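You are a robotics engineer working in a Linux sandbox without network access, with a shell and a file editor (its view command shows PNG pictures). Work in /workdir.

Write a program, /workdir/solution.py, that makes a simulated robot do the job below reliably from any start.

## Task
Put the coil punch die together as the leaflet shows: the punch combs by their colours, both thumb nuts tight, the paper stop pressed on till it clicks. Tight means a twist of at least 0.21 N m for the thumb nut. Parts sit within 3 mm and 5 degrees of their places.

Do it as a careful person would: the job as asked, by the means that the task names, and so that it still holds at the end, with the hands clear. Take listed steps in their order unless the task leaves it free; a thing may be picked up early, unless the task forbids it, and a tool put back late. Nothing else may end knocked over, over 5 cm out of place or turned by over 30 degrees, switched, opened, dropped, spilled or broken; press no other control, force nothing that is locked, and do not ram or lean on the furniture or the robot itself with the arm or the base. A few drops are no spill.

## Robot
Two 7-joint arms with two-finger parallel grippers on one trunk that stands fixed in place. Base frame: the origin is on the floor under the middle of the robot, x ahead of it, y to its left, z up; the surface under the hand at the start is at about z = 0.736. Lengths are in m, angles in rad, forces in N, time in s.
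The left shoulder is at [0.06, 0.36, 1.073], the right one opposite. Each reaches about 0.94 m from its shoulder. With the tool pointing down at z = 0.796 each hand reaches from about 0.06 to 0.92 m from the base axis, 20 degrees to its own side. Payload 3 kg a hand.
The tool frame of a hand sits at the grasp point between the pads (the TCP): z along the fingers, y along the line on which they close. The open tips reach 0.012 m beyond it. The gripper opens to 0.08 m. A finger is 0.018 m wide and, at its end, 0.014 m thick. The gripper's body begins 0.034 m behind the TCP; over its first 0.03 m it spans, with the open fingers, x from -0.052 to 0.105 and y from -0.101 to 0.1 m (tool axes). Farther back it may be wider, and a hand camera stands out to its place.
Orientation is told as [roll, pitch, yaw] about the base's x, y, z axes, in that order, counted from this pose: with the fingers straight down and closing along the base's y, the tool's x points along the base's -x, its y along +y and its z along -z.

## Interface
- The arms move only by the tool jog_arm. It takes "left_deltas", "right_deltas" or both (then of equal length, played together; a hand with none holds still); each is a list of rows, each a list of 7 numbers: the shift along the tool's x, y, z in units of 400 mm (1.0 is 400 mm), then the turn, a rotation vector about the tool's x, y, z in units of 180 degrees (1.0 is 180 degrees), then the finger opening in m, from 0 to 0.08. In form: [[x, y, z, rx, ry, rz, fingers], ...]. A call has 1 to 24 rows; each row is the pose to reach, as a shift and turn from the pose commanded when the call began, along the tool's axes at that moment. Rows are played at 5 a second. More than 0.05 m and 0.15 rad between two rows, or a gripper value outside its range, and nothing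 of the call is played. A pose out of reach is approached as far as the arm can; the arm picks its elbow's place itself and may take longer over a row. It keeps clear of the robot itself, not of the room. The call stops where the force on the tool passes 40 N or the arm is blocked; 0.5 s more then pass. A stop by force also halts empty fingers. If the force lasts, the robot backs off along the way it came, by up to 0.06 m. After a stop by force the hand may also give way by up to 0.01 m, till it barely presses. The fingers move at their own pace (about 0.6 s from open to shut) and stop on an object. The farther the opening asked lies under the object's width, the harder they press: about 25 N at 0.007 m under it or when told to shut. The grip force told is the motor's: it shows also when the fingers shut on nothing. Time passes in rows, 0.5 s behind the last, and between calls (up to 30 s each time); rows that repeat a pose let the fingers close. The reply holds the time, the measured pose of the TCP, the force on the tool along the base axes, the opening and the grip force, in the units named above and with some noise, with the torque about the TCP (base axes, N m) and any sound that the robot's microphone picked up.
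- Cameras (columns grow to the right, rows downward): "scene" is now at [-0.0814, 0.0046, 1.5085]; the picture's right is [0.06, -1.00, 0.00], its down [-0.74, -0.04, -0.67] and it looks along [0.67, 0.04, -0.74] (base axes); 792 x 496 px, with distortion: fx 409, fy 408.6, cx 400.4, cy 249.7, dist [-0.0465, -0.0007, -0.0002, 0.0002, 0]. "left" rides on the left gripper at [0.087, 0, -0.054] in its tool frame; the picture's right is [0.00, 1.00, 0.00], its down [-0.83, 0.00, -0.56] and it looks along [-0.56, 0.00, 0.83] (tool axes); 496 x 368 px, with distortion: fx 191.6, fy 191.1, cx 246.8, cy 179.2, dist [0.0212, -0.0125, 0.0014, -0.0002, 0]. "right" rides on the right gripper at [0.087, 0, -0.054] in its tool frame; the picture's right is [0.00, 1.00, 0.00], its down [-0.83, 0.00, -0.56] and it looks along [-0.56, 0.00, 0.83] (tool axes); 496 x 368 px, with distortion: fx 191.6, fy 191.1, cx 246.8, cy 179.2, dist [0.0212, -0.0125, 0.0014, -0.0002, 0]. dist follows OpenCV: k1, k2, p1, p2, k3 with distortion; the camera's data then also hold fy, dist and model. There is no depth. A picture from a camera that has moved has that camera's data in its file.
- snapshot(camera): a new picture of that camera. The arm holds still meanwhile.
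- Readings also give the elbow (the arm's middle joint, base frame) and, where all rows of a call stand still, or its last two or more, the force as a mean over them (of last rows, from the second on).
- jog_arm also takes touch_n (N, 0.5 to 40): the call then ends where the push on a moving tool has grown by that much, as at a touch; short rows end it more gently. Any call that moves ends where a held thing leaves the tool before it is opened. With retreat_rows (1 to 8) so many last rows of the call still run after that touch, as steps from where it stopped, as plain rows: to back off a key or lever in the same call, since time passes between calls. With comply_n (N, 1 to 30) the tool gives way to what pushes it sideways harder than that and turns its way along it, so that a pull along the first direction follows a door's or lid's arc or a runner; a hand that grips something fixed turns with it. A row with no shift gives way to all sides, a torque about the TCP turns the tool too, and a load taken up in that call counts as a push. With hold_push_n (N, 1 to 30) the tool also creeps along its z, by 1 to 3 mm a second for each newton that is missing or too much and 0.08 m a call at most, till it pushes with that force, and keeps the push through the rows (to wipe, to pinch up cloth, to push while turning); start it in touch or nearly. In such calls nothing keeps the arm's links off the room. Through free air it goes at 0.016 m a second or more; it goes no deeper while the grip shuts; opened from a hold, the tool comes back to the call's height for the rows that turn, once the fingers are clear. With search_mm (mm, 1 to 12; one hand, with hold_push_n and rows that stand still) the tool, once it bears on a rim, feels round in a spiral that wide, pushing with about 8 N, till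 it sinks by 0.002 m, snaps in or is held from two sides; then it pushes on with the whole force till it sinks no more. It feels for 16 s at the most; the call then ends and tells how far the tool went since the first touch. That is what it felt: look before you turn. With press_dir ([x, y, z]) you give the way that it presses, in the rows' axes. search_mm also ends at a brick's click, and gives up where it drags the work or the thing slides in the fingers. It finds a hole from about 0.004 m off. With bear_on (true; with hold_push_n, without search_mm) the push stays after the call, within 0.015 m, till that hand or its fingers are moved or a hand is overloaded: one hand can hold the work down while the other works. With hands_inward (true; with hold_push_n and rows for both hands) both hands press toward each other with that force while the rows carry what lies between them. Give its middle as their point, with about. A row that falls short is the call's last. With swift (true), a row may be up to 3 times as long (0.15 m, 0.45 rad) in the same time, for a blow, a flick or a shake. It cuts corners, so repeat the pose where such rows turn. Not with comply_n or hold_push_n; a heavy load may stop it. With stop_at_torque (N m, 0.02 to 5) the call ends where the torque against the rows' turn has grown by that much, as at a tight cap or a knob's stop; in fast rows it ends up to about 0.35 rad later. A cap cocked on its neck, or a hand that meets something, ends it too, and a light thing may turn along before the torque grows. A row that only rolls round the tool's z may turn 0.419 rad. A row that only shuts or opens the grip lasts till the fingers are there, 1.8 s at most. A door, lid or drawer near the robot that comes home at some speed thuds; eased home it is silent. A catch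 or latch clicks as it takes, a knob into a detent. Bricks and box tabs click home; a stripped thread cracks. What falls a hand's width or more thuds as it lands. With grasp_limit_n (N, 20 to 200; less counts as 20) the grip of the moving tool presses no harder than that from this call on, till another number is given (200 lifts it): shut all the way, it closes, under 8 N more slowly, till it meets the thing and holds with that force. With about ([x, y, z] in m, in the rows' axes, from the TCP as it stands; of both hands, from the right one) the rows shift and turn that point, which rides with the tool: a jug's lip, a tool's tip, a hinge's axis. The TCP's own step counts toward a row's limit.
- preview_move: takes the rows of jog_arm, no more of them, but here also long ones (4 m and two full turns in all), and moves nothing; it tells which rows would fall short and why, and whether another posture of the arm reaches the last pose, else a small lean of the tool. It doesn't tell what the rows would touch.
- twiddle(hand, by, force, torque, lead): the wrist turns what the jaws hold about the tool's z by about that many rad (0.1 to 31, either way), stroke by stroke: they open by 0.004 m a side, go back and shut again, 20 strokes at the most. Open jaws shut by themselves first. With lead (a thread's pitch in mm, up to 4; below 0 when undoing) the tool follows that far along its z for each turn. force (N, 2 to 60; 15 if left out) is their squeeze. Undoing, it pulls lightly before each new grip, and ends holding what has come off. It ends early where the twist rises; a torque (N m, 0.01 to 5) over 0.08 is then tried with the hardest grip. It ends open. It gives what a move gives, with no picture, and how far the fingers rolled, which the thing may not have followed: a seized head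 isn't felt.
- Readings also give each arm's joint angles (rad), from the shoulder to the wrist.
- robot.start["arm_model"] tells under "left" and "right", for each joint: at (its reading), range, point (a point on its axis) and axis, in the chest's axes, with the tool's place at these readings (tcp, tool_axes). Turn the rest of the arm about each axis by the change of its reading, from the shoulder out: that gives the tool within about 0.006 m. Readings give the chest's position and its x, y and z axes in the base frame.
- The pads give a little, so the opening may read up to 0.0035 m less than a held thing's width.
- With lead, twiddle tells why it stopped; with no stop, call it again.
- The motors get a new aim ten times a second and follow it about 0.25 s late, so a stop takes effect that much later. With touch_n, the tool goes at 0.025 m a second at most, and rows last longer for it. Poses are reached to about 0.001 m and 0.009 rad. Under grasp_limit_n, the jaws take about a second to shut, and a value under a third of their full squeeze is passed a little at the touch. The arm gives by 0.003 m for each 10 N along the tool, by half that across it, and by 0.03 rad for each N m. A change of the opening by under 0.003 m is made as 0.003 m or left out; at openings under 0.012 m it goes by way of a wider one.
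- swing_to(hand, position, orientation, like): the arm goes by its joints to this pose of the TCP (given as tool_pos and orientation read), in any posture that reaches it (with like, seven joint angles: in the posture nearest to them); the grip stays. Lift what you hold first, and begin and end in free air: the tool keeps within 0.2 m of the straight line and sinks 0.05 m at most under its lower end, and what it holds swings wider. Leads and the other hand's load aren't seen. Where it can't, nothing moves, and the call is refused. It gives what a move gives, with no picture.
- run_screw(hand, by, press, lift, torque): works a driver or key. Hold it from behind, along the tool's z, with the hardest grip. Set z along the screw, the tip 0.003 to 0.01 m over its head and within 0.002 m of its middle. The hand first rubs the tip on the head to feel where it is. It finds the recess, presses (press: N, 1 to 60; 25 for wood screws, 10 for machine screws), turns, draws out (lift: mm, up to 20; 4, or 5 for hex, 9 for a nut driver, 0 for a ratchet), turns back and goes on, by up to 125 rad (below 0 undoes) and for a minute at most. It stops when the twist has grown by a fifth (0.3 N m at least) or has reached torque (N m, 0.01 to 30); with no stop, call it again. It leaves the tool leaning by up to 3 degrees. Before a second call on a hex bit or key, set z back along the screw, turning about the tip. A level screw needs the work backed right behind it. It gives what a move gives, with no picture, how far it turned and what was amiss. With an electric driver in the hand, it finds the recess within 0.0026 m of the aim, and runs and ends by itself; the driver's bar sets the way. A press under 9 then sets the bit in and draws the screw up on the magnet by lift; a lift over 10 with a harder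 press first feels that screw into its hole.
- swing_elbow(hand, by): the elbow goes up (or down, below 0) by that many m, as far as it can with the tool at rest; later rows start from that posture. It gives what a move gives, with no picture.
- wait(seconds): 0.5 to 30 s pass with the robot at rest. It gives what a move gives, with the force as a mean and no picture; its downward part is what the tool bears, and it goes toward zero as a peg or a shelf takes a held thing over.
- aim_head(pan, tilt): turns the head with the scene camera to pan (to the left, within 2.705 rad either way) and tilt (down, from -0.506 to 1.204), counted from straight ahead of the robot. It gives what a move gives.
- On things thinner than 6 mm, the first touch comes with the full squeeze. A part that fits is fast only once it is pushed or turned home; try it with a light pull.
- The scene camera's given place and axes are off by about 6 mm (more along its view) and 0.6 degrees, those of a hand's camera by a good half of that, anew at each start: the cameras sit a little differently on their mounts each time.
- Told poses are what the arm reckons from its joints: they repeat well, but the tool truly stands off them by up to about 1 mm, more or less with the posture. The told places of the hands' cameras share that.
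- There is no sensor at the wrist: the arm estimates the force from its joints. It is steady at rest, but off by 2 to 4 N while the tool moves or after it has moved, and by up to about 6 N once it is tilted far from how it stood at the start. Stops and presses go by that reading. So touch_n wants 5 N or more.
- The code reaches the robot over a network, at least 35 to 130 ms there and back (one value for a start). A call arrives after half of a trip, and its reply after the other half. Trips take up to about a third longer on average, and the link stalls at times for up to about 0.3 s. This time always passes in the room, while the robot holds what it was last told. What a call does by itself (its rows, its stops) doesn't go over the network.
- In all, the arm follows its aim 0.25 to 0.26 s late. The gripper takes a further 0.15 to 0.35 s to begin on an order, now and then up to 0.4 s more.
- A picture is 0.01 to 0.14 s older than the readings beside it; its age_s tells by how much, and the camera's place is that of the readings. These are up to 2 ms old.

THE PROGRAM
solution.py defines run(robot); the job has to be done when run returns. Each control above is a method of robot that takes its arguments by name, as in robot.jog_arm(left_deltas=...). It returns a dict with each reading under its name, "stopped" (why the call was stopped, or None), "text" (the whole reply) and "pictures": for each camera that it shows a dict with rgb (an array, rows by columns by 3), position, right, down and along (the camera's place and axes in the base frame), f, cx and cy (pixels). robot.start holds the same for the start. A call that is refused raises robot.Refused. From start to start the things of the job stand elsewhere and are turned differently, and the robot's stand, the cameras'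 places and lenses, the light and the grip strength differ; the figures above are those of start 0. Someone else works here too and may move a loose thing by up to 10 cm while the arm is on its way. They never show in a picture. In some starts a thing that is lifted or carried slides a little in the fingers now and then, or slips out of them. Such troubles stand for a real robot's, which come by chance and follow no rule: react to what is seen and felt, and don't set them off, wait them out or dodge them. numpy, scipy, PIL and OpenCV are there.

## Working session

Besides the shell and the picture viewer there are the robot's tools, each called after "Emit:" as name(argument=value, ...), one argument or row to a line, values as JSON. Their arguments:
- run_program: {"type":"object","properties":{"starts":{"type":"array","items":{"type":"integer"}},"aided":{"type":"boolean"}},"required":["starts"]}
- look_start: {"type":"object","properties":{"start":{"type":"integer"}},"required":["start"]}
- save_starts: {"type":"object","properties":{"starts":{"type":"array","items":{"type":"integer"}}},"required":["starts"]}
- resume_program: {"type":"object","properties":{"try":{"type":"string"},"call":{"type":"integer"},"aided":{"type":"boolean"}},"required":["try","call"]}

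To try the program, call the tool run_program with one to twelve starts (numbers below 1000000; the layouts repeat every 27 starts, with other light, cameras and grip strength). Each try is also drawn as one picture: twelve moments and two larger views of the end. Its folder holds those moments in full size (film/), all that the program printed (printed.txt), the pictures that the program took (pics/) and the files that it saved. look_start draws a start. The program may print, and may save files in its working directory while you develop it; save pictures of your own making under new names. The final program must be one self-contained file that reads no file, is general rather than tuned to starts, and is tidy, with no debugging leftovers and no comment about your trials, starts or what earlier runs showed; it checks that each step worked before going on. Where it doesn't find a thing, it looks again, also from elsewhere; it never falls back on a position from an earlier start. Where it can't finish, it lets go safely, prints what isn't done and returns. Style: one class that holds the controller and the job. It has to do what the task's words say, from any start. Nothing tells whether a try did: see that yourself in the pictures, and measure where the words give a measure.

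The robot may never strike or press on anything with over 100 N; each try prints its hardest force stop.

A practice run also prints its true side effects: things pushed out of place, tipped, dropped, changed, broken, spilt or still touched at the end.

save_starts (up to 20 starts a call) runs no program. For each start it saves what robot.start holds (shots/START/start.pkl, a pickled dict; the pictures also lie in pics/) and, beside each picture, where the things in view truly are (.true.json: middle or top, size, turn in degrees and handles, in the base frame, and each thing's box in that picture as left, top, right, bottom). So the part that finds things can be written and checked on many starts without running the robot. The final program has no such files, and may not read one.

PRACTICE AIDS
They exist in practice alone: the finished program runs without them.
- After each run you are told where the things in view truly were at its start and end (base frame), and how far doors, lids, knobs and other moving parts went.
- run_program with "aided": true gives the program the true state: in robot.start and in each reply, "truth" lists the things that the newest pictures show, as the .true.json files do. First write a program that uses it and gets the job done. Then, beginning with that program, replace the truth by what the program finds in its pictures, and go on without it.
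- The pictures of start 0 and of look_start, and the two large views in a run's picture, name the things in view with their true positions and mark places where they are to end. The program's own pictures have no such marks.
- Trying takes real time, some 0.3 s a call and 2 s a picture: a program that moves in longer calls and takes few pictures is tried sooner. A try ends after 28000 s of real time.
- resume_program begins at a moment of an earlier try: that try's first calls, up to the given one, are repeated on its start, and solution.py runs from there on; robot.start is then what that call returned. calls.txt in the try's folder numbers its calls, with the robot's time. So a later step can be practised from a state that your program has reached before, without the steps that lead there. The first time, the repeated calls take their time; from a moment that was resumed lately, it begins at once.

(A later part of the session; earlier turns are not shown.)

```bash
cd /workdir && sed -n 1,520p src/job.py
```

```text
# ---------------------------------------------------------------- the controller and the job

TABLE_GUESS = 0.736
WORKSPACE = np.array([[0.3, -0.55], [1.1, -0.55], [1.1, 0.75], [0.3, 0.75]])
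LOOSE_FORMS = (DIE_PLATE, GUIDE_PLATE, TOP_BAR, PAN, *COMBS.values(), SLEEVE, RING, STOP, NUT)
CLOSE, NEAR, FAR = (0.15, 0.19, 0.25), (0.22, 0.28, 0.35), (0.3, 0.38, 0.46)
FAIR_RATING = 0.38
RELAY_COST = 1.2
FASTENED_FROM = {'nut': 11 * MM, 'stop': 11 * MM}


class DieAssembler:
    """Drives both arms and puts the die together.

    A RuntimeError stands for a setback within a step. What has to be seen to before the work goes on, such as
    looking for a part that has gone astray, waits in the list of chores.
    """

    def __init__(self, robot):
        self.robot = robot
        start = robot.start
        chest = frame(start['chest position'], np.array(start['chest axes']).T)
        self.hands = [Record(name=name, side=side, arm=make_arm(start['arm_model'][name], chest), load=None,
                             camera=Record(name=name, error=np.eye(4)), asked=0.08, parked=False)
                      for name, side in (('left', 1), ('right', -1))]
        self.head = Record(name='scene', error=np.eye(4))
        self.cameras = [self.head] + [hand.camera for hand in self.hands]
        self.read(start)
        for hand in self.hands:
            hand.aim = hand.T
        self.table, self.region, self.bare, self.clutter = TABLE_GUESS, WORKSPACE, None, []
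        self.shoe, self.fixtures, self.loose, self.seated = None, [], [], []
        self.holds, self.chores, self.mishaps = {}, [], []
        self.clicked, self.last_sight, self.vain_hunts = False, None, 0

    # ---- what is known

    def known(self, *without):
        things = self.fixtures + self.seated + self.loose + [self.shoe] * (self.shoe is not None)
        return [t for t in things if all(t is not w for w in without)]

    def forget(self, thing):
        self.loose = [t for t in self.loose if t is not thing]

    def empty(self, places):
        return [p for p in places if all(t.place is not p for t in self.seated)]

    def has_arrived(self, thing, place):
        """Whether a loose part is at the place, or as near to it as it gets before it is made fast."""
        short = FASTENED_FROM.get(thing.form.kind, 0)
        return thing.form is place.form and lies_at(thing, self.shoe.T @ place.T, 2 * MM + short / 6, 2 * MM + short)

    def ground(self, *without):
        return ground_of(self.known(*without), self.table, self.clutter)

    def uncharted(self):
        """A stand-in for the table and all on it, as long as that has not been seen."""
        blocks = [box((640, 0, 0), (560, 1400, 240)), box((900, 100, 0), (500, 1000, 580))]
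        return ground_of([Record(form=Record(solids=blocks), T=frame(self.table * Z))], self.table)

    def holds_for(self, form):
        key = form.kind, form.colour
        if key not in self.holds:
            self.holds[key] = holds_of(form)
        return self.holds[key]

    # ---- moving

    def read(self, reply):
        for hand in self.hands:
            get = {key[len(hand.name) + 1:]: value for key, value in reply.items() if key.startswith(hand.name)}
            hand.T = frame(get['tool_pos'], Rotation.from_euler('xyz', get['orientation']).as_matrix()) @ DOWN
            hand.q, hand.force, hand.opening = np.array(get['joint angles']), np.array(get['ft_force']), get['width']
        if any(word in reply['text'].partition('heard:')[2] for word in ('snap', 'click')):
            self.clicked = True
        if 'left the tool' in (reply.get('stopped') or ''):
            self.read(self.robot.wait(seconds=1.0))
        return reply

    def play(self, hand, poses, **options):
        """Plays tool poses as rows and returns the reply."""
        rows = [np.r_[step[:3, 3] / 0.4, rotvec(step[:3, :3]) / np.pi, hand.asked].tolist()
                for step in (inv(hand.aim) @ T for T in poses)]
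        reply = self.read(self.robot.jog_arm(**{hand.name + '_deltas': rows}, **options))
        if reply['stopped']:
            way = offset(hand.aim, poses[-1])
            share = (hand.T - hand.aim)[:3, 3] @ way[:3] / (way[:3] @ way[:3] + 1e-9)
            poses = [nudged(hand.aim, way * np.clip(share, 0, 1))]
        hand.aim, hand.parked = poses[-1], False
        if 'now the measured one' in reply['text']:
            hand.aim = hand.T
        return reply

    def anchor(self, hand):
        """With the tool in free air, takes the measured pose for the commanded one if the two have parted."""
        if norm(offset(hand.aim, hand.T) * [1, 1, 1, 0.05, 0.05, 0.05]) > 1.5 * MM:
            hand.aim = hand.T

    def jog(self, hand, goal, step=0.02, **options):
        """Moves the tool straight to the goal, by step a row; returns why it was stopped, if it was."""
        way = offset(hand.aim, goal)
        count = int(max(norm(way[:3]) / step, norm(way[3:]) / min(5 * step + 0.02, 0.12))) + 1
        poses = [nudged(hand.aim, way * k / count) for k in range(1, count + 1)]
        for k in range(0, count, 24):
            stopped = self.play(hand, poses[k:k + 24], **options)['stopped']
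            if stopped:
                return stopped
        return None

    def descend(self, hand, goal, step, touch=6):
        """Lowers the tool to the goal unless it touches something; tells how far above the goal it ended."""
        stopped = self.jog(hand, goal, step, touch_n=touch)
        self.note('down', hand, goal, stopped)
        self.check_load(hand)
        return hand.T[2, 3] - goal[2, 3]

    def rise(self, hand, height):
        self.anchor(hand)
        self.jog(hand, raised(hand.aim, height), 6 * MM)
        self.anchor(hand)
        self.check_load(hand)

    def set_jaws(self, hand, opening):
        if abs(opening - hand.asked) > MM / 2:
            hand.asked = float(np.clip(opening, 0, 0.08))
            self.play(hand, [hand.aim] * 2)

    def riding_points(self, hand):
        points = [BODY_POINTS[::2], finger_points(max(hand.opening, 0))[::3]]
        if hand.load:
            points.append(apply(hand.grip, surface_points(hand.load.form.solids, 8 * MM)))
        return np.vstack(points)

    def get_clear(self, hand, ground):
        """Lifts the hand straight up out of whatever it is among."""
        gap = headroom(ground, hand.T, self.riding_points(hand))
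        if gap < 13 * MM:
            self.rise(hand, min(18 * MM - gap, 0.12))

    def follow(self, hand, T, q, ground):
        """Takes the tool through free air to the pose T, in the posture q; a load stays over the table if it can."""
        self.get_clear(hand, ground)
        find_way = partial(route, hand.arm, ground, self.riding_points(hand), hand.q, q)
        stops = (hand.load and find_way(self.region)) or find_way()
        self.note('route', hand, stops, find_way)
        if stops is None:
            raise RuntimeError('no free way for the arm')
        for k, stop in enumerate(stops, 1):
            goal = T if k == len(stops) else forward(hand.arm, stop[None])[0][0]
            angles = Rotation.from_matrix((goal @ DOWN)[:3, :3]).as_euler('xyz')
            reply = self.read(self.robot.swing_to(hand=hand.name, position=goal[:3, 3].tolist(),
                                                  orientation=angles.tolist(), like=stop.tolist()))
            hand.aim, hand.parked = hand.T if reply['stopped'] else goal, False
            self.check_load(hand)
            if reply['stopped']:
                raise RuntimeError('the arm was stopped on its way: ' + reply['stopped'])

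    def park(self, hand, ground):
        if not hand.parked:
            T = frame([0.33, 0.6 * hand.side, self.table + 0.33]) @ tool_pose(0.6 * hand.side, 0)
            self.follow(hand, T, postures(hand.arm, ground, T[None])[0][0], ground)
            hand.parked = True

    def travel(self, hand, T, q, ground):
        """Takes the tool to the pose T once the other arm is out of the way; empty jaws are opened there."""
        for other in self.hands:
            if other is not hand:
                self.park(other, ground)
        self.follow(hand, T, q, ground)
        if not hand.load:
            self.set_jaws(hand, 0.08)

    def hover(self, hand, T, q, least):
        """Travels to a free place above the pose T."""
        ground, points = self.ground(), self.riding_points(hand)
        if not hand.load:
            points = np.vstack([points, finger_points(0.08)[::3]])
        inward = unit((hand.arm.points[1] - T[:3, 3]) * [1, 1, 0])
        for back in (0, 0.01, 0.02, 0.04):
            above = frame(back * inward) @ T
            above = raised(above, max(least, 18 * MM - min(headroom(ground, pose, points) for pose in (T, above))))
            found = near_posture(hand.arm, above, q)
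            if found is not None:
                return self.travel(hand, above, found, ground)
        raise RuntimeError('the place above the work is out of reach')

    # ---- seeing

    def snap(self, camera):
        self.read(self.robot.wait(seconds=0.5))
        picture = self.robot.snapshot(camera=camera.name)['pictures'][camera.name]
        return make_view(picture, camera, np.vstack([arm_solids(h.arm, h.q, h.T, h.opening) for h in self.hands]))

    def look_at(self, point, count, distances, hands=None, ground=None):
        """New views of a point from directions that differ from each other."""
        solids = solids_of([t for t in self.known() if norm(t.T[:3, 3] - point) > 0.03])
        solids = solids[distance(solids, point[None] + 4 * MM * Z)[:, 0] > MM]
        ground = ground or self.ground()
        offers = [v for hand in hands or self.hands for v in viewpoints(hand, ground, solids, point, distances)]
        views = []
        while offers and len(views) < count:
            ways = np.array([unit(v.T[:3, 3] - point) for v in views] + [-Z])
            offers.sort(key=lambda v: v.cost + 0.5 * v.hand.parked + 0.12 * np.abs(v.q - v.hand.q).max()
                        - 2.5 * min(norm(ways - v.way).min(), 0.9) - 0.7 * v.way[2])
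            offer = offers.pop(0)
            try:
                self.travel(offer.hand, offer.T, offer.q, ground)
            except (RuntimeError, self.robot.Refused):
                continue
            views.append(self.snap(offer.hand.camera))
        return views

    def overview(self, ground, pan=0.1, tilt=0.85):
        for hand in self.hands:
            self.park(hand, ground)
        self.read(self.robot.aim_head(pan=pan, tilt=tilt))
        return self.snap(self.head)

    def calibrate(self, things, views, reaches):
        """Fits the things and the cameras' mounts together."""
        beliefs = [belief(t.T, 30, 0.0005, 0.1) if t.form.kind in FIXTURES else loose_belief(t) for t in things]
        adjust(things, beliefs, views, self.known(*things), reaches, 0.4, self.cameras)
        self.table = self.shoe.T[2, 3]

    def area(self, form, point=None, radius=0.0):
        """Where to look for a thing. A part may lie on the table or just beside it, but not under the leaflet."""
        sheet = height_map(solids_of([t for t in self.fixtures if t.form is LEAFLET]), self.table) - self.table

        def includes(P):
            if form.kind in FIXTURES:
                return within(self.region, P) > -0.01
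            reach = np.min([norm(P[..., :2] - hand.arm.points[1, :2]) for hand in self.hands], 0)
            near = point is None or norm(P[..., :2] - point[:2]) < radius
            return (within(self.region, P) > -0.1) & (reach < 0.9 + form.radius) & (sheet[cells_of(P)] < 0.015) & near

        if point is None:
            bounds = np.array([self.region.min(0) - 0.1, self.region.max(0)])
            return Record(bounds=bounds, includes=includes, top=self.region, ledge=38 * MM)
        return Record(bounds=point[:2] + [[-radius], [radius]], includes=includes, top=self.region, ledge=115 * MM)

    def in_clutter(self, thing):
        return any(cv2.pointPolygonTest(o, thing.T[:2, 3].tolist(), True) > -0.015 for o in self.clutter)

    def search(self, form, count, views, point=None, radius=0.0):
        """The likeliest things of a shape in the views: anywhere on the table, or round a point."""
        found = detect(form, count, views, self.known(), self.table, self.area(form, point, radius))
        found = [t for t in found if self.area(form).includes(t.T[:3, 3])
                 and (t.rating > CLEAR_RATING or not self.in_clutter(t))]
        for view in views:
            view.maps.clear()
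        self.note('found', form, found, views)
        return found[:count]

    def find_shoe(self):
        """Finds the shoe, and measures by it where the cameras sit and how high the table is; returns the views."""
        ground = self.uncharted()
        shifts = 4 * MM * np.array(list(itertools.product(range(-13, 14), range(-11, 12), range(-5, 6))))
        for pan, tilt in ((0.1, 0.85), (-0.3, 0.7), (0.5, 0.7)):
            self.shoe, self.table = None, TABLE_GUESS
            for camera in self.cameras:
                camera.error = np.eye(4)
            wide = self.overview(ground, pan, tilt)
            for shoe in self.search(SHOE, 1, [wide]):
                point, heading = shoe.T[:3, 3], frame(R=shoe.T[:3, :3])
                views = [v for hand in self.hands for v in self.look_at(point + 0.02 * Z, 3, FAR, [hand], ground)]
                shift = shifts[sweep(SHOE, heading[None], point + shifts, views, 2.5, 100).argmax()]
                self.head.error = frame(shift @ wide.told[:3, :3])
                self.shoe, shoe.T, wide.T = shoe, frame(shift) @ shoe.T, wide.told @ self.head.error
                views.append(wide)
                self.calibrate([shoe], views, ((8, 6, 5), (4, 3, 3)))
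                self.shoe = polished(fitted(SHOE, shoe.T, views, [], self.table), views, [], self.table)
                self.calibrate([self.shoe], views, ((5, 4, 3), (2, 2, 1.5)))
                self.note('shoe', shift, self.shoe.rating, edge_agreement(SHOE, self.shoe.T, views, solids_of([]))[0])
                if edge_agreement(SHOE, self.shoe.T, views, solids_of([]))[0] > FAIR_RATING:
                    return views
        raise RuntimeError('the die shoe is not to be seen')

    def chart(self, views):
        """Finds the leaflet, the table's outline, the board and the rack; returns a grid and where it is bare."""
        self.fixtures, self.region = [], WORKSPACE
        self.fixtures += self.search(LEAFLET, 1, views)
        grid, bare = bare_table(views, self.known(), self.table, WORKSPACE)
        self.region = table_outline(grid, bare)
        for form in (BOARD, RACK):
            self.fixtures.append(wooden_slab(form, views, self.known(), self.table, self.region))
        filled = cv2.morphologyEx(np.uint8(bare), cv2.MORPH_CLOSE, np.ones((11, 11)))
        self.bare = grid[cv2.erode(filled, np.ones((9, 9))) > 0]
        return grid, bare

    def survey(self):
        """Finds the shoe, the things round it and the loose parts."""
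        views = self.find_shoe()
        self.chart(views)
        for fixture, count in zip(self.fixtures[-2:], (5, 3)):
            views += self.look_at(fixture.T[:3, 3] + 0.02 * Z, count, NEAR)
        for hand in self.hands:
            views += self.look_at(self.shoe.T[:3, 3] + 0.04 * Z, 2, (0.2, 0.26), [hand])
        self.calibrate([self.shoe, self.fixtures[-2]], views, ((4, 3, 2), (2, 1.5)))
        grid, bare = self.chart(views)
        for form in LOOSE_FORMS:
            count = sum(place.form is form for place in PLACES)
            found = [t for t in self.search(form, count, views) if t.rating > 0.3]
            self.loose += found
            self.chores += [partial(self.hunt, form, self.fixtures[-2].T[:3, 3])] * (count - len(found))
            if form.kind != 'plate':
                self.clutter = clutter_outlines(grid, bare, self.known(), self.table, self.region)
        self.calibrate([self.shoe, self.fixtures[-2]] + [t for t in self.loose if t.rating > CLEAR_RATING], views,
                       ((2, 1.5, 1.5),))

    def inspect(self, thing):
        """Takes a close look at a loose part; if it is there, it is known anew and returned."""
        form, point = thing.form, thing.T[:3, 3]
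        views = self.look_at(point, 3, NEAR if form.radius > 0.05 else CLOSE)
        self.forget(thing)
        found = [polished(fitted(form, thing.T, views, self.known(), self.table), views, self.known(), self.table)]
        if found[0].rating < 0.65:
            found += self.search(form, 1, views, point, 0.03 + form.radius)
        thing = best_rated(found)
        self.note('found', form, [thing], views)
        if thing.rating < (CLEAR_RATING if self.in_clutter(thing) else FAIR_RATING):
            return None
        thing.inspected = True
        self.loose.append(thing)
        self.clutter = [o for o in self.clutter if cv2.pointPolygonTest(o, thing.T[:2, 3].tolist(), False) < 0]
        return thing

    def hunt(self, form, point):
        """Looks for a part round a point, then farther and farther off."""
        area, heights = self.area(RING), widened(self.ground().heights, 30)
        spots = grid_over(area.bounds, 0.02)
        spots = spots[area.includes(spots) & (within(self.region, spots) > -0.06)]
        for tile in tiles_round(point[:2], spots, spots[within(self.region, spots) > 0]):
            middle = np.r_[tile, min(heights[cells_of(tile)], self.table + 0.05) + 0.01]
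            views = self.look_at(middle, 4, NEAR)
            for guess in self.search(form, 1, views, middle, TILE_RADIUS + form.radius):
                if guess.rating > 0.2 and self.inspect(guess):
                    return
        self.vain_hunts += 1

    def lose(self, thing, point):
        self.forget(thing)
        self.chores.append(partial(self.hunt, thing.form, point))

    def review(self, thing):
        if not self.inspect(thing):
            self.lose(thing, thing.T[:3, 3])

    def relocate_die(self):
        """Measures afresh where the die stands."""
        die, others = joined(self.shoe, self.seated), self.known(self.shoe, *self.seated)
        views = self.look_at(die.T[:3, 3] + 0.12 * Z, 4, CLOSE[1:])
        seen = fitted(die.form, die.T, views, others, self.table)
        if seen.rating < FAIR_RATING:
            seen = best_rated([seen] + detect(die.form, 1, views, others, self.table, self.area(SHOE)))
        self.note('found', SHOE, [seen], views)
        if seen.rating < 0.2:
            raise RuntimeError('the die shoe is not to be seen')
        seen.T = frame([*seen.T[:2, 3], self.table], seen.T[:3, :3])
        adjust([seen], [belief(seen.T, [3, 3, 0.1], 0.0005, 0.03)], views, others, ((3, 2), (1.5, 1.5)), 0.4)
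        self.shift_die(seen.T)

    def shift_die(self, T):
        step = T @ inv(self.shoe.T)
        for thing in [self.shoe] + self.seated:
            thing.T = step @ thing.T

    def measure_load(self, hand, slack):
        """Measures how the part sits in the jaws, also if it has slid since the last look; returns the view."""
        view = self.snap(hand.camera)
        self.check_load(hand)
        thing, known, before = hand.load, self.known(), hand.T @ hand.grip
        (last_view, last_pose), self.last_sight = self.last_sight, (view, hand.T)

        def refit(T, slack):
            guess = Record(form=thing.form, T=T)
            prior = belief(T, np.array([slack, 0.3, slack]), np.array([0.006, 0.06 * slack, 0.006]), axes=hand.T[:3, :3])
            adjust([guess], [prior], [view], known, ((5, 4, 3), (2, 1.5)))
            guess.rating, earlier = (edge_agreement(thing.form, pose @ inv(hand.T) @ guess.T, [v], solids_of(known))[0]
                                     for v, pose in ((view, hand.T), (last_view, last_pose)))
            guess.gain = guess.rating - earlier
            return guess

        pads = hand.T @ frame(PAD_MIDDLE * Z)
        turns = np.array([frame(R=pads[:3, :3]) @ turn(Y, a) @ inv(pads) @ before
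                          for a in np.arange(-0.7, 0.7, min(0.1, 2 * MM / thing.form.radius))])
        places = apply(pads, MM * np.array([(x, 0, z) for x in range(-12, 13, 2) for z in range(-12, 13, 2)]))
        scores = sweep(thing.form, turns, places, [view], 2.0)
        tops = zip(*np.unravel_index(np.argsort(-scores, axis=None)[:18:3], scores.shape))
        kept, slid = refit(before, slack), [refit(frame(places[i]) @ turns[j], 3) for i, j in tops]
        best = best_rated([kept] + [s for s in slid if kept.gain < -0.15 < 0.15 < s.gain
                                    and s.rating > max(kept.rating + 0.2, FAIR_RATING)])
        thing.T, thing.rating, hand.grip = best.T, best.rating, inv(hand.T) @ best.T
        self.note('load', thing, view, before, kept.gain, best_rated(slid).gain, kept.rating, best_rated(slid).rating)
        return view

    def measure_base(self, base, view, load):
        """The pose of the shoe or the board as it shows in this view."""
        riders = self.seated if base is self.shoe else []
        others, fits = self.known(base, *riders) + [load], [joined(base, riders), joined(base, riders)]
        for fit, slack in zip(fits, (0.2, 1.0)):
            adjust([fit], [belief(fit.T, slack, 0.005 * slack, 0.01 * slack)], [view], others,
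                   ((2.5 + 3 * slack, 2 + slack), (1.5, 1.5)))
            fit.rating, fit.count = edge_agreement(fit.form, fit.T, [view], solids_of(others))
        seen = fits[1] if fits[1].rating > fits[0].rating + 0.2 and fits[1].count > 60 else fits[0]
        self.note('die', seen, view, base.T, seen.count, fits[0].rating, fits[1].rating)
        if base is self.shoe and seen.rating < 0.2 and seen.count > 100:
            self.chores.append(self.relocate_die)
            raise RuntimeError('the die is not where it was')
        return seen.T

    def look_over(self, thing, place, views):
        """Measures how far down a part has gone that was let go at its place."""
        guesses, others = [], self.known(thing)
        for height in np.arange(0, place.drop + 8 * MM, 2.5 * MM):
            guess = Record(form=thing.form, T=raised(self.shoe.T @ place.T, height))
            adjust([guess], [belief(guess.T, [1, 1, 3], 0.04)], views, others, ((3, 2), (1.5, 1.5)))
            guess.rating = edge_agreement(guess.form, guess.T, views, solids_of(others))[0]
            guesses.append(guess)
        best = best_rated(guesses)
        thing.T, thing.rating = best.T, best.rating
        self.note('seat', thing, views[0], self.shoe.T @ place.T)

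    # ---- planning

    def options(self, ground, form, holds, T, drop=0.0, care=1.0, hands=None):
        """The ways to hold a thing at the pose T; those like one that went wrong before cost more."""
        options = hold_options(hands or self.hands, ground, form, holds, T, 4 * MM, drop, care)
        for option, bad in itertools.product(options.values(), self.mishaps):
            apart = (option.poses - bad)[:, :3] * [1, 1, 1, 30]
            option.costs += 1.5 * np.exp(-3 * (apart ** 2).sum((1, 2)))
        return options

    def reach_for(self, ground, form, holds, T, drop=0.0):
        """The best way to put a hand on a thing at the pose T, or None."""
        options = self.options(ground, form, holds, T, drop)
        return best_transfer(self.hands, holds, options, options)

    def stopovers(self, form, ground):
        """Groups of places where a part can be left for a while, the handiest group first."""
        if form.kind == 'comb':
            board, pins = self.fixtures[-2], -form.hull[:, 2].min() - 10 * MM
            slots = [frame([*slot[9:11], 48 * MM]) @ turn(Z, np.pi / 2) for slot in SLOTS]
            yield [Record(place=None, base=board, T=T, entry=pins, drop=3 * MM, penalty=0) for T in slots
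                   if room(ground.heights, (board.T @ T)[None], surface_points(form.solids[:1], 4 * MM))[0] > -2 * MM]
        shoulders = np.array([hand.arm.points[1] for hand in self.hands])
        skin = surface_points(form.solids, 5 * MM)
        for spot in itertools.islice(free_spots(ground, self.bare, self.region, shoulders), 4):
            poses = [(frame(spot) @ T, penalty) for T, penalty in resting_poses(form)]
            yield [Record(place=None, base=None, T=T, entry=0, drop=MM, penalty=penalty) for T, penalty in poses
                   if room(ground.maps[4], T[None], skin)[0] > -MM and within(self.region, apply(T, skin)).min() > 0]

    def plan_move(self, thing, source, places):
        """The first leg of the cheapest way to get a part to one of the places, by stopovers if need be; or None."""
        form, holds, ground = thing.form, self.holds_for(thing.form), self.ground(thing)
        seats = [Record(place=p, base=self.shoe, T=p.T, entry=p.entry, drop=p.drop, penalty=0) for p in places]
        stations, best = [], None
        for level, group in enumerate(itertools.chain([seats], self.stopovers(form, ground))):
            for station in group:
                station.options = self.options(ground, form, holds, pose_of(station), station.drop)
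                station.rest = 0 if station.place else np.inf if places else station.penalty
            stations += group
            for _, a, b in itertools.product(range(3), stations, stations):
                if b.rest + RELAY_COST < a.rest and (leg := best_transfer(self.hands, holds, a.options, b.options)):
                    a.rest = min(a.rest, a.penalty + RELAY_COST + leg.cost + b.rest)
            for station in stations:
                leg = best_transfer(self.hands, holds, source, station.options)
                if leg and leg.cost + station.rest < (best.total if best else np.inf):
                    best = Record(**vars(leg), station=station, total=leg.cost + station.rest)
            if best and best.total < 3.2 + 3 * level:
                break
        return best

    def choose(self, things, places, care):
        """A part that can be moved on, the easiest first but those on the die before all, with the plan; or None."""
        ranked = []
        for thing in things:
            holds = self.holds_for(thing.form)
            source = self.options(self.ground(thing), thing.form, holds, thing.T, care=care)
            on_die = (np.abs(apply(inv(self.shoe.T), thing.T[:3, 3])[:2]) < SHOE.solids[0, 12:14]).all()
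            ranked.append((min((holds.costs + o.costs).min() for o in source.values()) - 10 * on_die, thing, source))
        for cost, thing, source in sorted(ranked, key=lambda entry: entry[0]):
            if np.isfinite(cost) and (plan := self.plan_move(thing, source, [p for p in places if p.form is thing.form])):
                return thing, plan
        return None

    def plan_leg(self, form, leg, grounds):
        """The cheapest way to take a part along a leg, pressing on it or gripping it; each later ground costs more."""
        point = apply(leg.poses[0], leg.end * X)
        top = frame(point + Z * (1 - first_hits(placed(form.solids, leg.poses[0]), point + Z, point[None])))
        means = [(STOP, PRESSING_HOLDS, top, 1.5)]
        if form.radius > 0.05 and not leg.end:
            means.append((form, sliding_holds(form), leg.poses[0], 0))
        plans = []
        for (k, ground), (like, holds, T, penalty) in itertools.product(enumerate(grounds), means):
            if all(plan.cost > 3 * k for plan in plans):
                source = self.options(ground, like, holds, T, care=0.2)
                if plan := best_slide(self.hands, ground, holds, source, leg.length * leg.way):
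                    plan.cost += penalty + 3 * k
                    plans.append(plan)
        return min(plans, key=lambda plan: plan.cost, default=None)

    def plan_slide(self, thing):
        """The first leg of the cheapest way to slide a part to where it can be lifted, and where it ends; or None.

        How high the clutter stands is not known, so the hand passes over it as high as it can.
        """
        grounds = [ground_of(self.known(thing), self.table, self.clutter, height) for height in (0.055, 0.035, 0.015)]
        form, ground, best, least = thing.form, grounds[0], None, np.inf
        for legs in slide_paths(ground, self.region, thing):
            cost = sum(25 * leg.length + RELAY_COST for leg in legs)
            if cost + 2 * len(legs) > least:
                break
            ends = [frame(-short * legs[-1].way) @ legs[-1].poses[-1] for short in (0, 5 * MM)]
            lifts = [self.reach_for(ground, form, self.holds_for(form), settled(ground, form, T)) for T in ends]
            cost += max(lift.cost if lift else np.inf for lift in lifts)
            for leg in legs[::-1]:
                plan = cost < least and self.plan_leg(form, leg, grounds)
                cost += plan.cost if plan else np.inf
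```

```bash
cd /workdir && sed -n 520,910p src/job.py
```

```text
                cost += plan.cost if plan else np.inf
            if cost < least:
                best, least = (plan, settled(ground, form, legs[0].poses[-1])), cost
        return best

    def placement(self, hand, station, ground):
        """The best way to leave the held part at the station, as it sits in the jaws; or None."""
        holds = hold_set([(inv(hand.grip), hand.width, 0, 0)])
        options = self.options(ground, hand.load.form, holds, pose_of(station), station.drop + 2 * MM, 0.3, [hand])
        return best_transfer([hand], holds, options, options)

    # ---- handling

    def check_load(self, hand):
        if hand.load and hand.opening < 2 * MM:
            thing, hand.load = hand.load, None
            self.lose(thing, hand.T[:3, 3])
            raise RuntimeError('the part has slipped out of the jaws')

    def open_round(self, hand, T, width, ground):
        """Opens the jaws wider than the width, by as much as there is room for at the pose T."""
        self.set_jaws(hand, width + next((s for s in (24 * MM, 16 * MM, 10 * MM, 7 * MM)
                                          if room(ground.maps[1], T[None], finger_points(width + s))[0] > 0), 4 * MM))

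    def come_down(self, hand, T):
        """From above the pose T, lowers the empty hand to it."""
        self.jog(hand, frame([*T[:2, 3], hand.aim[2, 3]], T[:3, :3]))
        left = self.descend(hand, T, 4 * MM)
        if left > 2.5 * MM:
            left = self.descend(hand, T, 2 * MM, 5)
        if left > 2.5 * MM:
            raise RuntimeError('the fingers met something')

    def touch_down(self, hand, T):
        """From above the pose T, sets the shut fingers on what lies there; returns the force read just before."""
        self.set_jaws(hand, 0)
        self.come_down(hand, raised(T, 8 * MM))
        idle, self.clicked = hand.force, False
        self.descend(hand, raised(T, -MM), 2 * MM)
        return idle

    def bear_down(self, hand, force, idle, lowest):
        """Lowers the tool bit by bit till it presses with the force or something clicks; tells whether it stayed
        above the lowest height."""
        for _ in range(12):
            missing = force - (hand.force - idle)[2]
            if missing < 1.5 or norm(hand.force) > 33 or self.clicked or hand.T[2, 3] < lowest:
                break
            self.jog(hand, raised(hand.aim, -np.clip(0.2 * missing, 0.5, 1.5) * MM))
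        self.note('bear', (hand.force - idle).round(1), ((hand.T - hand.aim)[:3, 3] / MM).round(1), hand.T[:3, 3])
        return hand.T[2, 3] > lowest

    def approach(self, thing, plan):
        """Takes the hand over a loose part for a last look at it; returns the tool's pose at the part."""
        self.hover(plan.hand, plan.take, plan.take_posture, 0.04)
        view, before, others = self.snap(plan.hand.camera), thing.T, self.known(thing)
        adjust([thing], [belief(thing.T, 1, 0.05)], [view], others, ((4, 3), (2, 1.5)))
        shown, count = edge_agreement(thing.form, thing.T, [view], solids_of(others))
        self.note('pick', thing, view, before, shown, count)
        needed = 0.25 * (count > 15) if thing.inspected else 0.4
        thing.rating, thing.inspected = 0, False
        if shown < needed or norm(offset(before, thing.T) * [1, 1, 1, 0.015, 0.015, 0.015]) > 4 * MM:
            raise RuntimeError('the part is not where it was')
        return frame(thing.T[:3, 3] - before[:3, 3]) @ plan.take

    def grasp(self, thing, plan):
        """Closes a hand on a loose part."""
        hand, take = plan.hand, self.approach(thing, plan)
        self.open_round(hand, take, plan.width, self.ground(thing))
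        self.come_down(hand, take)
        wide = hand.asked
        self.set_jaws(hand, 0)
        if not -4.5 * MM < hand.opening - plan.width < 3 * MM:
            self.set_jaws(hand, wide)
            raise RuntimeError('the jaws did not close on the part')

    def pick(self, thing, plan):
        hand = plan.hand
        self.grasp(thing, plan)
        hand.load, hand.grip, hand.width = thing, inv(plan.hold), plan.width
        hand.grip[[0, 2], 3] = (inv(hand.T) @ thing.T)[[0, 2], 3]
        self.forget(thing)
        self.last_sight = self.snap(hand.camera), hand.T
        self.rise(hand, 0.03)
        self.measure_load(hand, 1.0)

    def line_up(self, hand, station):
        """Brings the held part just over the station; returns the tool's pose with the part home, and the drop."""
        ground = self.ground()
        for _ in range(3):
            grip, way = hand.grip, self.placement(hand, station, ground)
            if way is None or abs(hand.opening - hand.width) > 5 * MM:
                raise RuntimeError('the part cannot be put there as it is held')
            home = raised(way.leave, -way.drop) @ grip
            self.hover(hand, way.leave, way.leave_posture, station.entry - way.drop + 0.02)
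            self.jog(hand, raised(way.leave, station.entry - way.drop + 0.01), 5 * MM, touch_n=8)
            view = self.measure_load(hand, 0.6)
            if norm(offset(grip, hand.grip) * [1, 1, 1, 0.04, 0.04, 0.04]) < 3 * MM:
                break
        if station.base:
            home = self.measure_base(station.base, view, hand.load) @ inv(station.base.T) @ home
        goal = home @ inv(hand.grip)
        self.jog(hand, raised(goal, station.entry + 8 * MM), 2 * MM)
        return goal, way.drop

    def ease_in(self, hand, goal, entry, drop, enough):
        """Lowers the held part over what guides it, feeling for the way where it catches; tells whether it came
        to within enough of the goal."""
        self.descend(hand, raised(goal, max(entry - 4 * MM, drop)), MM)
        if hand.T[2, 3] - goal[2, 3] < entry - 2.5 * MM:
            self.descend(hand, raised(goal, drop), 2 * MM)
        for _ in range(3):
            before = hand.T[2, 3]
            if before - goal[2, 3] < enough:
                break
            self.play(hand, [hand.aim] * 3, hold_push_n=7, press_dir=(-hand.aim[2, :3]).tolist(), search_mm=2.5)
            self.anchor(hand)
            self.note('down', hand, goal, 0)
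            self.check_load(hand)
            if before - hand.T[2, 3] < 1.5 * MM:
                break
        return hand.T[2, 3] - goal[2, 3] < enough

    def deliver(self, hand, station):
        """Leaves the held part at the station."""
        thing, self.clicked = hand.load, False
        for _ in range(2):
            goal, drop = self.line_up(hand, station)
            enough = FASTENED_FROM.get(thing.form.kind, drop + 2 * MM)
            if (self.ease_in(hand, goal, station.entry, drop, enough) if station.base
                    else self.descend(hand, raised(goal, -5 * MM), MM) < 12 * MM):
                break
        else:
            self.chores += [self.relocate_die] * (station.base is self.shoe)
            raise RuntimeError('the part does not go home')
        short = hand.T[2, 3] - goal[2, 3] if station.place and thing.form.kind in FASTENED_FROM else 0
        self.release(hand)
        if station.base:
            thing.T, thing.rating = raised(goal, short) @ hand.grip, 1

    def release(self, hand):
        self.check_load(hand)
        thing, hand.load = hand.load, None
        thing.T, thing.rating = hand.T @ hand.grip, 0
        self.loose.append(thing)
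        self.open_round(hand, hand.T, max(hand.width, hand.opening), self.ground(thing))
        self.rise(hand, 0.03)

    def set_down(self, hand):
        """Gets a part out of the hand and onto a free spot of the table, however it is held."""
        ground = self.ground()
        for group in self.stopovers(hand.load.form, ground):
            ways = [way for way in (self.placement(hand, s, ground) for s in group if not s.base) if way]
            if ways:
                way = min(ways, key=lambda w: w.cost)
                break
        else:
            spot = next(free_spots(ground, self.bare, self.region, hand.arm.points[1:2]))
            poses = np.array([frame(spot + 0.1 * Z) @ tool_pose(yaw, 0) for yaw in np.arange(12) * np.pi / 6])
            q, costs = postures(hand.arm, ground, poses, hand.q)
            gaps = room(ground.maps[4], poses, self.riding_points(hand))
            k = np.argmin(costs - 100 * gaps)
            way = Record(leave=raised(poses[k], -gaps[k]), leave_posture=q[k])
        self.hover(hand, way.leave, way.leave_posture, 0.03)
        self.descend(hand, raised(way.leave, -0.02), 2 * MM)
        self.release(hand)

    def transfer(self, thing, plan):
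        """Carries a part from where it lies to the plan's station. A pose counts as a mishap till it has worked."""
        self.note('plan', thing, plan)
        self.mishaps.append(plan.take)
        self.pick(thing, plan)
        self.mishaps[-1] = plan.leave
        self.deliver(plan.hand, plan.station)
        self.mishaps.pop()

    def tighten(self, nut, home):
        """Runs a nut down its thread and ends with strokes at the hardest grip; tells whether it came tight."""
        plan = self.reach_for(self.ground(nut), NUT, TURNING_HOLD, home)
        if plan is None:
            raise RuntimeError('the nut is out of reach')
        hand = plan.hand
        self.hover(hand, plan.take, plan.take_posture, 0.03)
        self.set_jaws(hand, 0.044)
        self.come_down(hand, raised(plan.take, max(nut.T[2, 3] - home[2, 3] - 2 * MM, 0)))
        for angle in (15, 15, 10, 10, 10):
            reply = self.read(self.robot.twiddle(hand=hand.name, by=angle, force=15, torque=0.27, lead=1.25))
            hand.aim, hand.asked = hand.T, hand.opening
            upright = tool_pose(np.arctan2(-hand.T[1, 0], -hand.T[0, 0]), 0)
            self.jog(hand, frame([*home[:2, 3], max(hand.T[2, 3], plan.take[2, 3])]) @ upright)
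            if reply['stopped']:
                break
        self.jog(hand, hand.aim @ turn(Z, min(hand.arm.high[6] - hand.q[6] - 2.1, 0)))
        self.set_jaws(hand, 0)
        for _ in range(2):
            self.jog(hand, hand.aim @ turn(Z, 1.0), 0.01)
        tight = bool(reply['stopped']) and hand.opening > 22 * MM
        self.set_jaws(hand, 0.044)
        self.rise(hand, 0.03)
        return tight

    def press_home(self, stop, home):
        """Presses the paper stop down with the shut fingers; tells whether it clicked."""
        plan = self.reach_for(self.ground(stop), STOP, PRESSING_HOLDS, raised(home, STOP.hull[:, 2].max()))
        if plan is None:
            raise RuntimeError('the paper stop is out of reach')
        hand = plan.hand
        self.approach(stop, plan)
        self.bear_down(hand, 30, self.touch_down(hand, plan.take), plan.take[2, 3] - 4 * MM)
        self.rise(hand, 0.04)
        return self.clicked

    def confirm(self, thing, place):
        """Makes fast a part that lies at its place, if it needs that, and counts it as seated if it is seen so."""
        def is_home(within):
            return thing.rating > 0.3 and lies_at(thing, self.shoe.T @ place.T, within, within)

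        make_fast = {'nut': self.tighten, 'stop': self.press_home}.get(thing.form.kind)
        fast = make_fast is None or make_fast(thing, self.shoe.T @ place.T)
        if not (thing.inspected and is_home(2 * MM)):
            self.look_over(thing, place, [self.snap(min(self.hands, key=lambda h: h.parked).camera)])
            if not is_home(1.5 * MM):
                self.relocate_die()
                top = apply(self.shoe.T @ place.T, thing.form.hull[:, 2].max() * Z)
                self.look_over(thing, place, self.look_at(top, 3, CLOSE))
        if not (fast and is_home(2 * MM)):
            thing.rating, thing.inspected = 0, False
            raise RuntimeError(f'the {place.name} is not home yet')
        self.forget(thing)
        self.seated.append(Record(form=thing.form, T=self.shoe.T @ place.T, place=place))

    def haul(self, plan):
        """With the jaws shut on a thing, slides it as planned and lets go."""
        hand, goal = plan.hand, frame((plan.leave - plan.take)[:3, 3]) @ plan.hand.aim
        for touch in (30, 20, 20, 20):
            if not self.jog(hand, goal, 3 * MM, touch_n=touch) or norm(hand.force) > 24:
                break
        self.set_jaws(hand, plan.width + 5 * MM)
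        self.rise(hand, 0.04)

    def drag(self, thing, plan):
        """Presses on top of a part with the shut fingers and takes it along as planned."""
        hand, shift = plan.hand, (plan.leave - plan.take)[:3, 3]
        idle, count = self.touch_down(hand, self.approach(thing, plan)), int(norm(shift) / 0.02) + 1
        for _ in range(count):
            if not self.bear_down(hand, 24 if thing.form.kind == 'plate' else 7, idle, plan.take[2, 3] - 9 * MM):
                break
            self.jog(hand, frame(shift / count) @ hand.aim, 3 * MM, touch_n=20)
        self.rise(hand, 0.04)

    def slide(self, thing):
        """Slides a part toward where it can be lifted; tells whether there was a way."""
        if not (choice := self.plan_slide(thing)):
            return False
        plan, outcome = choice
        self.note('SLIDE', thing.form.kind, plan.width, (plan.leave - plan.take)[:3, 3], plan.cost)
        self.mishaps.append(plan.take)
        if plan.width:
            self.grasp(thing, plan)
            self.haul(plan)
        else:
            self.drag(thing, plan)
        thing.T = outcome
        return True

    def clear_round(self, thing):
        """Works at moving away a loose part that keeps the hands from this one; tells whether there is a way."""
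        def is_free(*without):
            return self.reach_for(self.ground(thing, *without), thing.form, self.holds_for(thing.form), thing.T)

        neighbours = [] if is_free() else sorted(self.loose, key=lambda t: norm((t.T - thing.T)[:3, 3]))[1:5]
        for other in filter(is_free, neighbours):
            if in_doubt(other):
                self.review(other)
                return True
            if choice := self.choose([other], [], 1.0):
                self.transfer(*choice)
                return True
        return False

    def workable(self, T):
        """Whether the hands can get at every part's place with the shoe at the pose T."""
        parts = [Record(form=place.form, T=T @ place.T) for place in PLACES]
        for place in PLACES[::-1]:
            part = parts.pop()
            ground = ground_of(self.fixtures + [Record(form=SHOE, T=T)] + parts, self.table)
            extra = {'nut': [TURNING_HOLD], 'stop': [PRESSING_HOLDS]}.get(part.form.kind, [])
            for holds in extra + [self.holds_for(part.form)]:
                plan = self.reach_for(ground, part.form, holds, part.T, place.drop)
                if plan is None or plan.cost > 4:
                    return False
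        return True

    def plan_tow(self):
        """The shortest pull on a pillar that brings the whole die within reach, and where it ends; or None."""
        ground, skin = self.ground(self.shoe), surface_points(SHOE.solids[:1], 5 * MM)
        for length, heading, x in itertools.product((0.03, 0.045, 0.06, 0.08, 0.11), (0, 1, -1, 2, -2, 3, -3), PILLARS):
            pillar, across = np.array([x, AXIS, 0]) * MM, turn(Z, np.pi / 2 + 0.35 * heading)
            poses = towed(self.shoe.T, pillar, length * across[:3, 1])
            if slides_freely(ground, self.region, skin, poses):
                source = self.options(ground, SHOE, TOWING_HOLD, frame(apply(self.shoe.T, pillar)) @ across)
                plan = best_slide(self.hands, ground, TOWING_HOLD, source, length * across[:3, 1])
                if plan and self.workable(frame(0.01 * X) @ poses[-1]):
                    return plan, poses[-1]
        return None

    # ---- the job

    def bring_within_reach(self):
        """Pulls the shoe nearer by a pillar if the hands could not finish the die where it stands."""
        for _ in range(5):
            if self.workable(frame(3 * MM * X) @ self.shoe.T) or not (tow := self.plan_tow()):
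                return
            plan, end = tow
            self.note('DRAG', (plan.leave - plan.take)[:3, 3], end[:3, 3])
            try:
                self.hover(plan.hand, plan.take, plan.take_posture, 0.06)
                self.set_jaws(plan.hand, 0.04)
                self.come_down(plan.hand, plan.take)
                self.set_jaws(plan.hand, 0)
                self.haul(plan)
                self.shift_die(end)
            except (RuntimeError, self.robot.Refused) as setback:
                self.note('SETBACK', setback)
                self.mishaps.append(plan.take)
            self.relocate_die()

    def advance(self, places):
        """Makes one move toward filling the places."""
        things = [t for t in self.loose if any(p.form is t.form for p in places)]
        if doubtful := [t for t in things if in_doubt(t)]:
            self.review(doubtful[0])
        elif not things:
            self.chores.append(partial(self.hunt, places[0].form, self.shoe.T[:3, 3]))
            raise RuntimeError('the part is not to be seen')
        elif arrived := [(t, p) for t in things for p in places if self.has_arrived(t, p)]:
            self.confirm(*arrived[0])
        elif choice := self.choose(things, places, 1.0) or self.choose(things, places, 0.2):
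            self.transfer(*choice)
        elif not any(self.clear_round(t) or self.slide(t) for t in things):
            for thing in things:
                thing.rating, thing.inspected = 0, False
            raise RuntimeError('no hand can take hold of the part')

    def fill(self, places):
        """Does one step of the leaflet, going on after setbacks; tells whether it is done."""
        setbacks = 0
        for _ in range(30 + 20 * len(places)):
            if not self.empty(places) or setbacks > 8 + 2 * len(places) or self.vain_hunts > 4:
                break
            try:
                for hand in self.hands:
                    if hand.load:
                        self.set_down(hand)
                if self.chores:
                    self.chores[0]()
                    del self.chores[0]
                else:
                    self.advance(self.empty(places))
            except (RuntimeError, self.robot.Refused) as setback:
                self.note('SETBACK', setback)
                setbacks += 1
        return not self.empty(places)

    def withdraw(self):
        """Sets down what is held and takes both hands away from the work."""
        for hand in sorted(self.hands, key=lambda h: h.parked):
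            try:
                if hand.load:
                    self.set_down(hand)
                self.park(hand, self.ground() if self.fixtures else self.uncharted())
            except (RuntimeError, self.robot.Refused) as setback:
                print(f'The {hand.name} hand stays where it is: {setback}')

    def assemble(self):
        try:
            self.survey()
            self.bring_within_reach()
            for places in STEPS:
                self.note('step', places)
                if not self.fill(places):
                    break
        except (RuntimeError, self.robot.Refused) as setback:
            print('Cannot go on:', setback)
        self.withdraw()
        missing = [place.name for place in self.empty(PLACES)]
        print('Not done: ' + ', '.join(missing) if missing else 'The die is put together.')


def run(robot):
    DieAssembler(robot).assemble()
```

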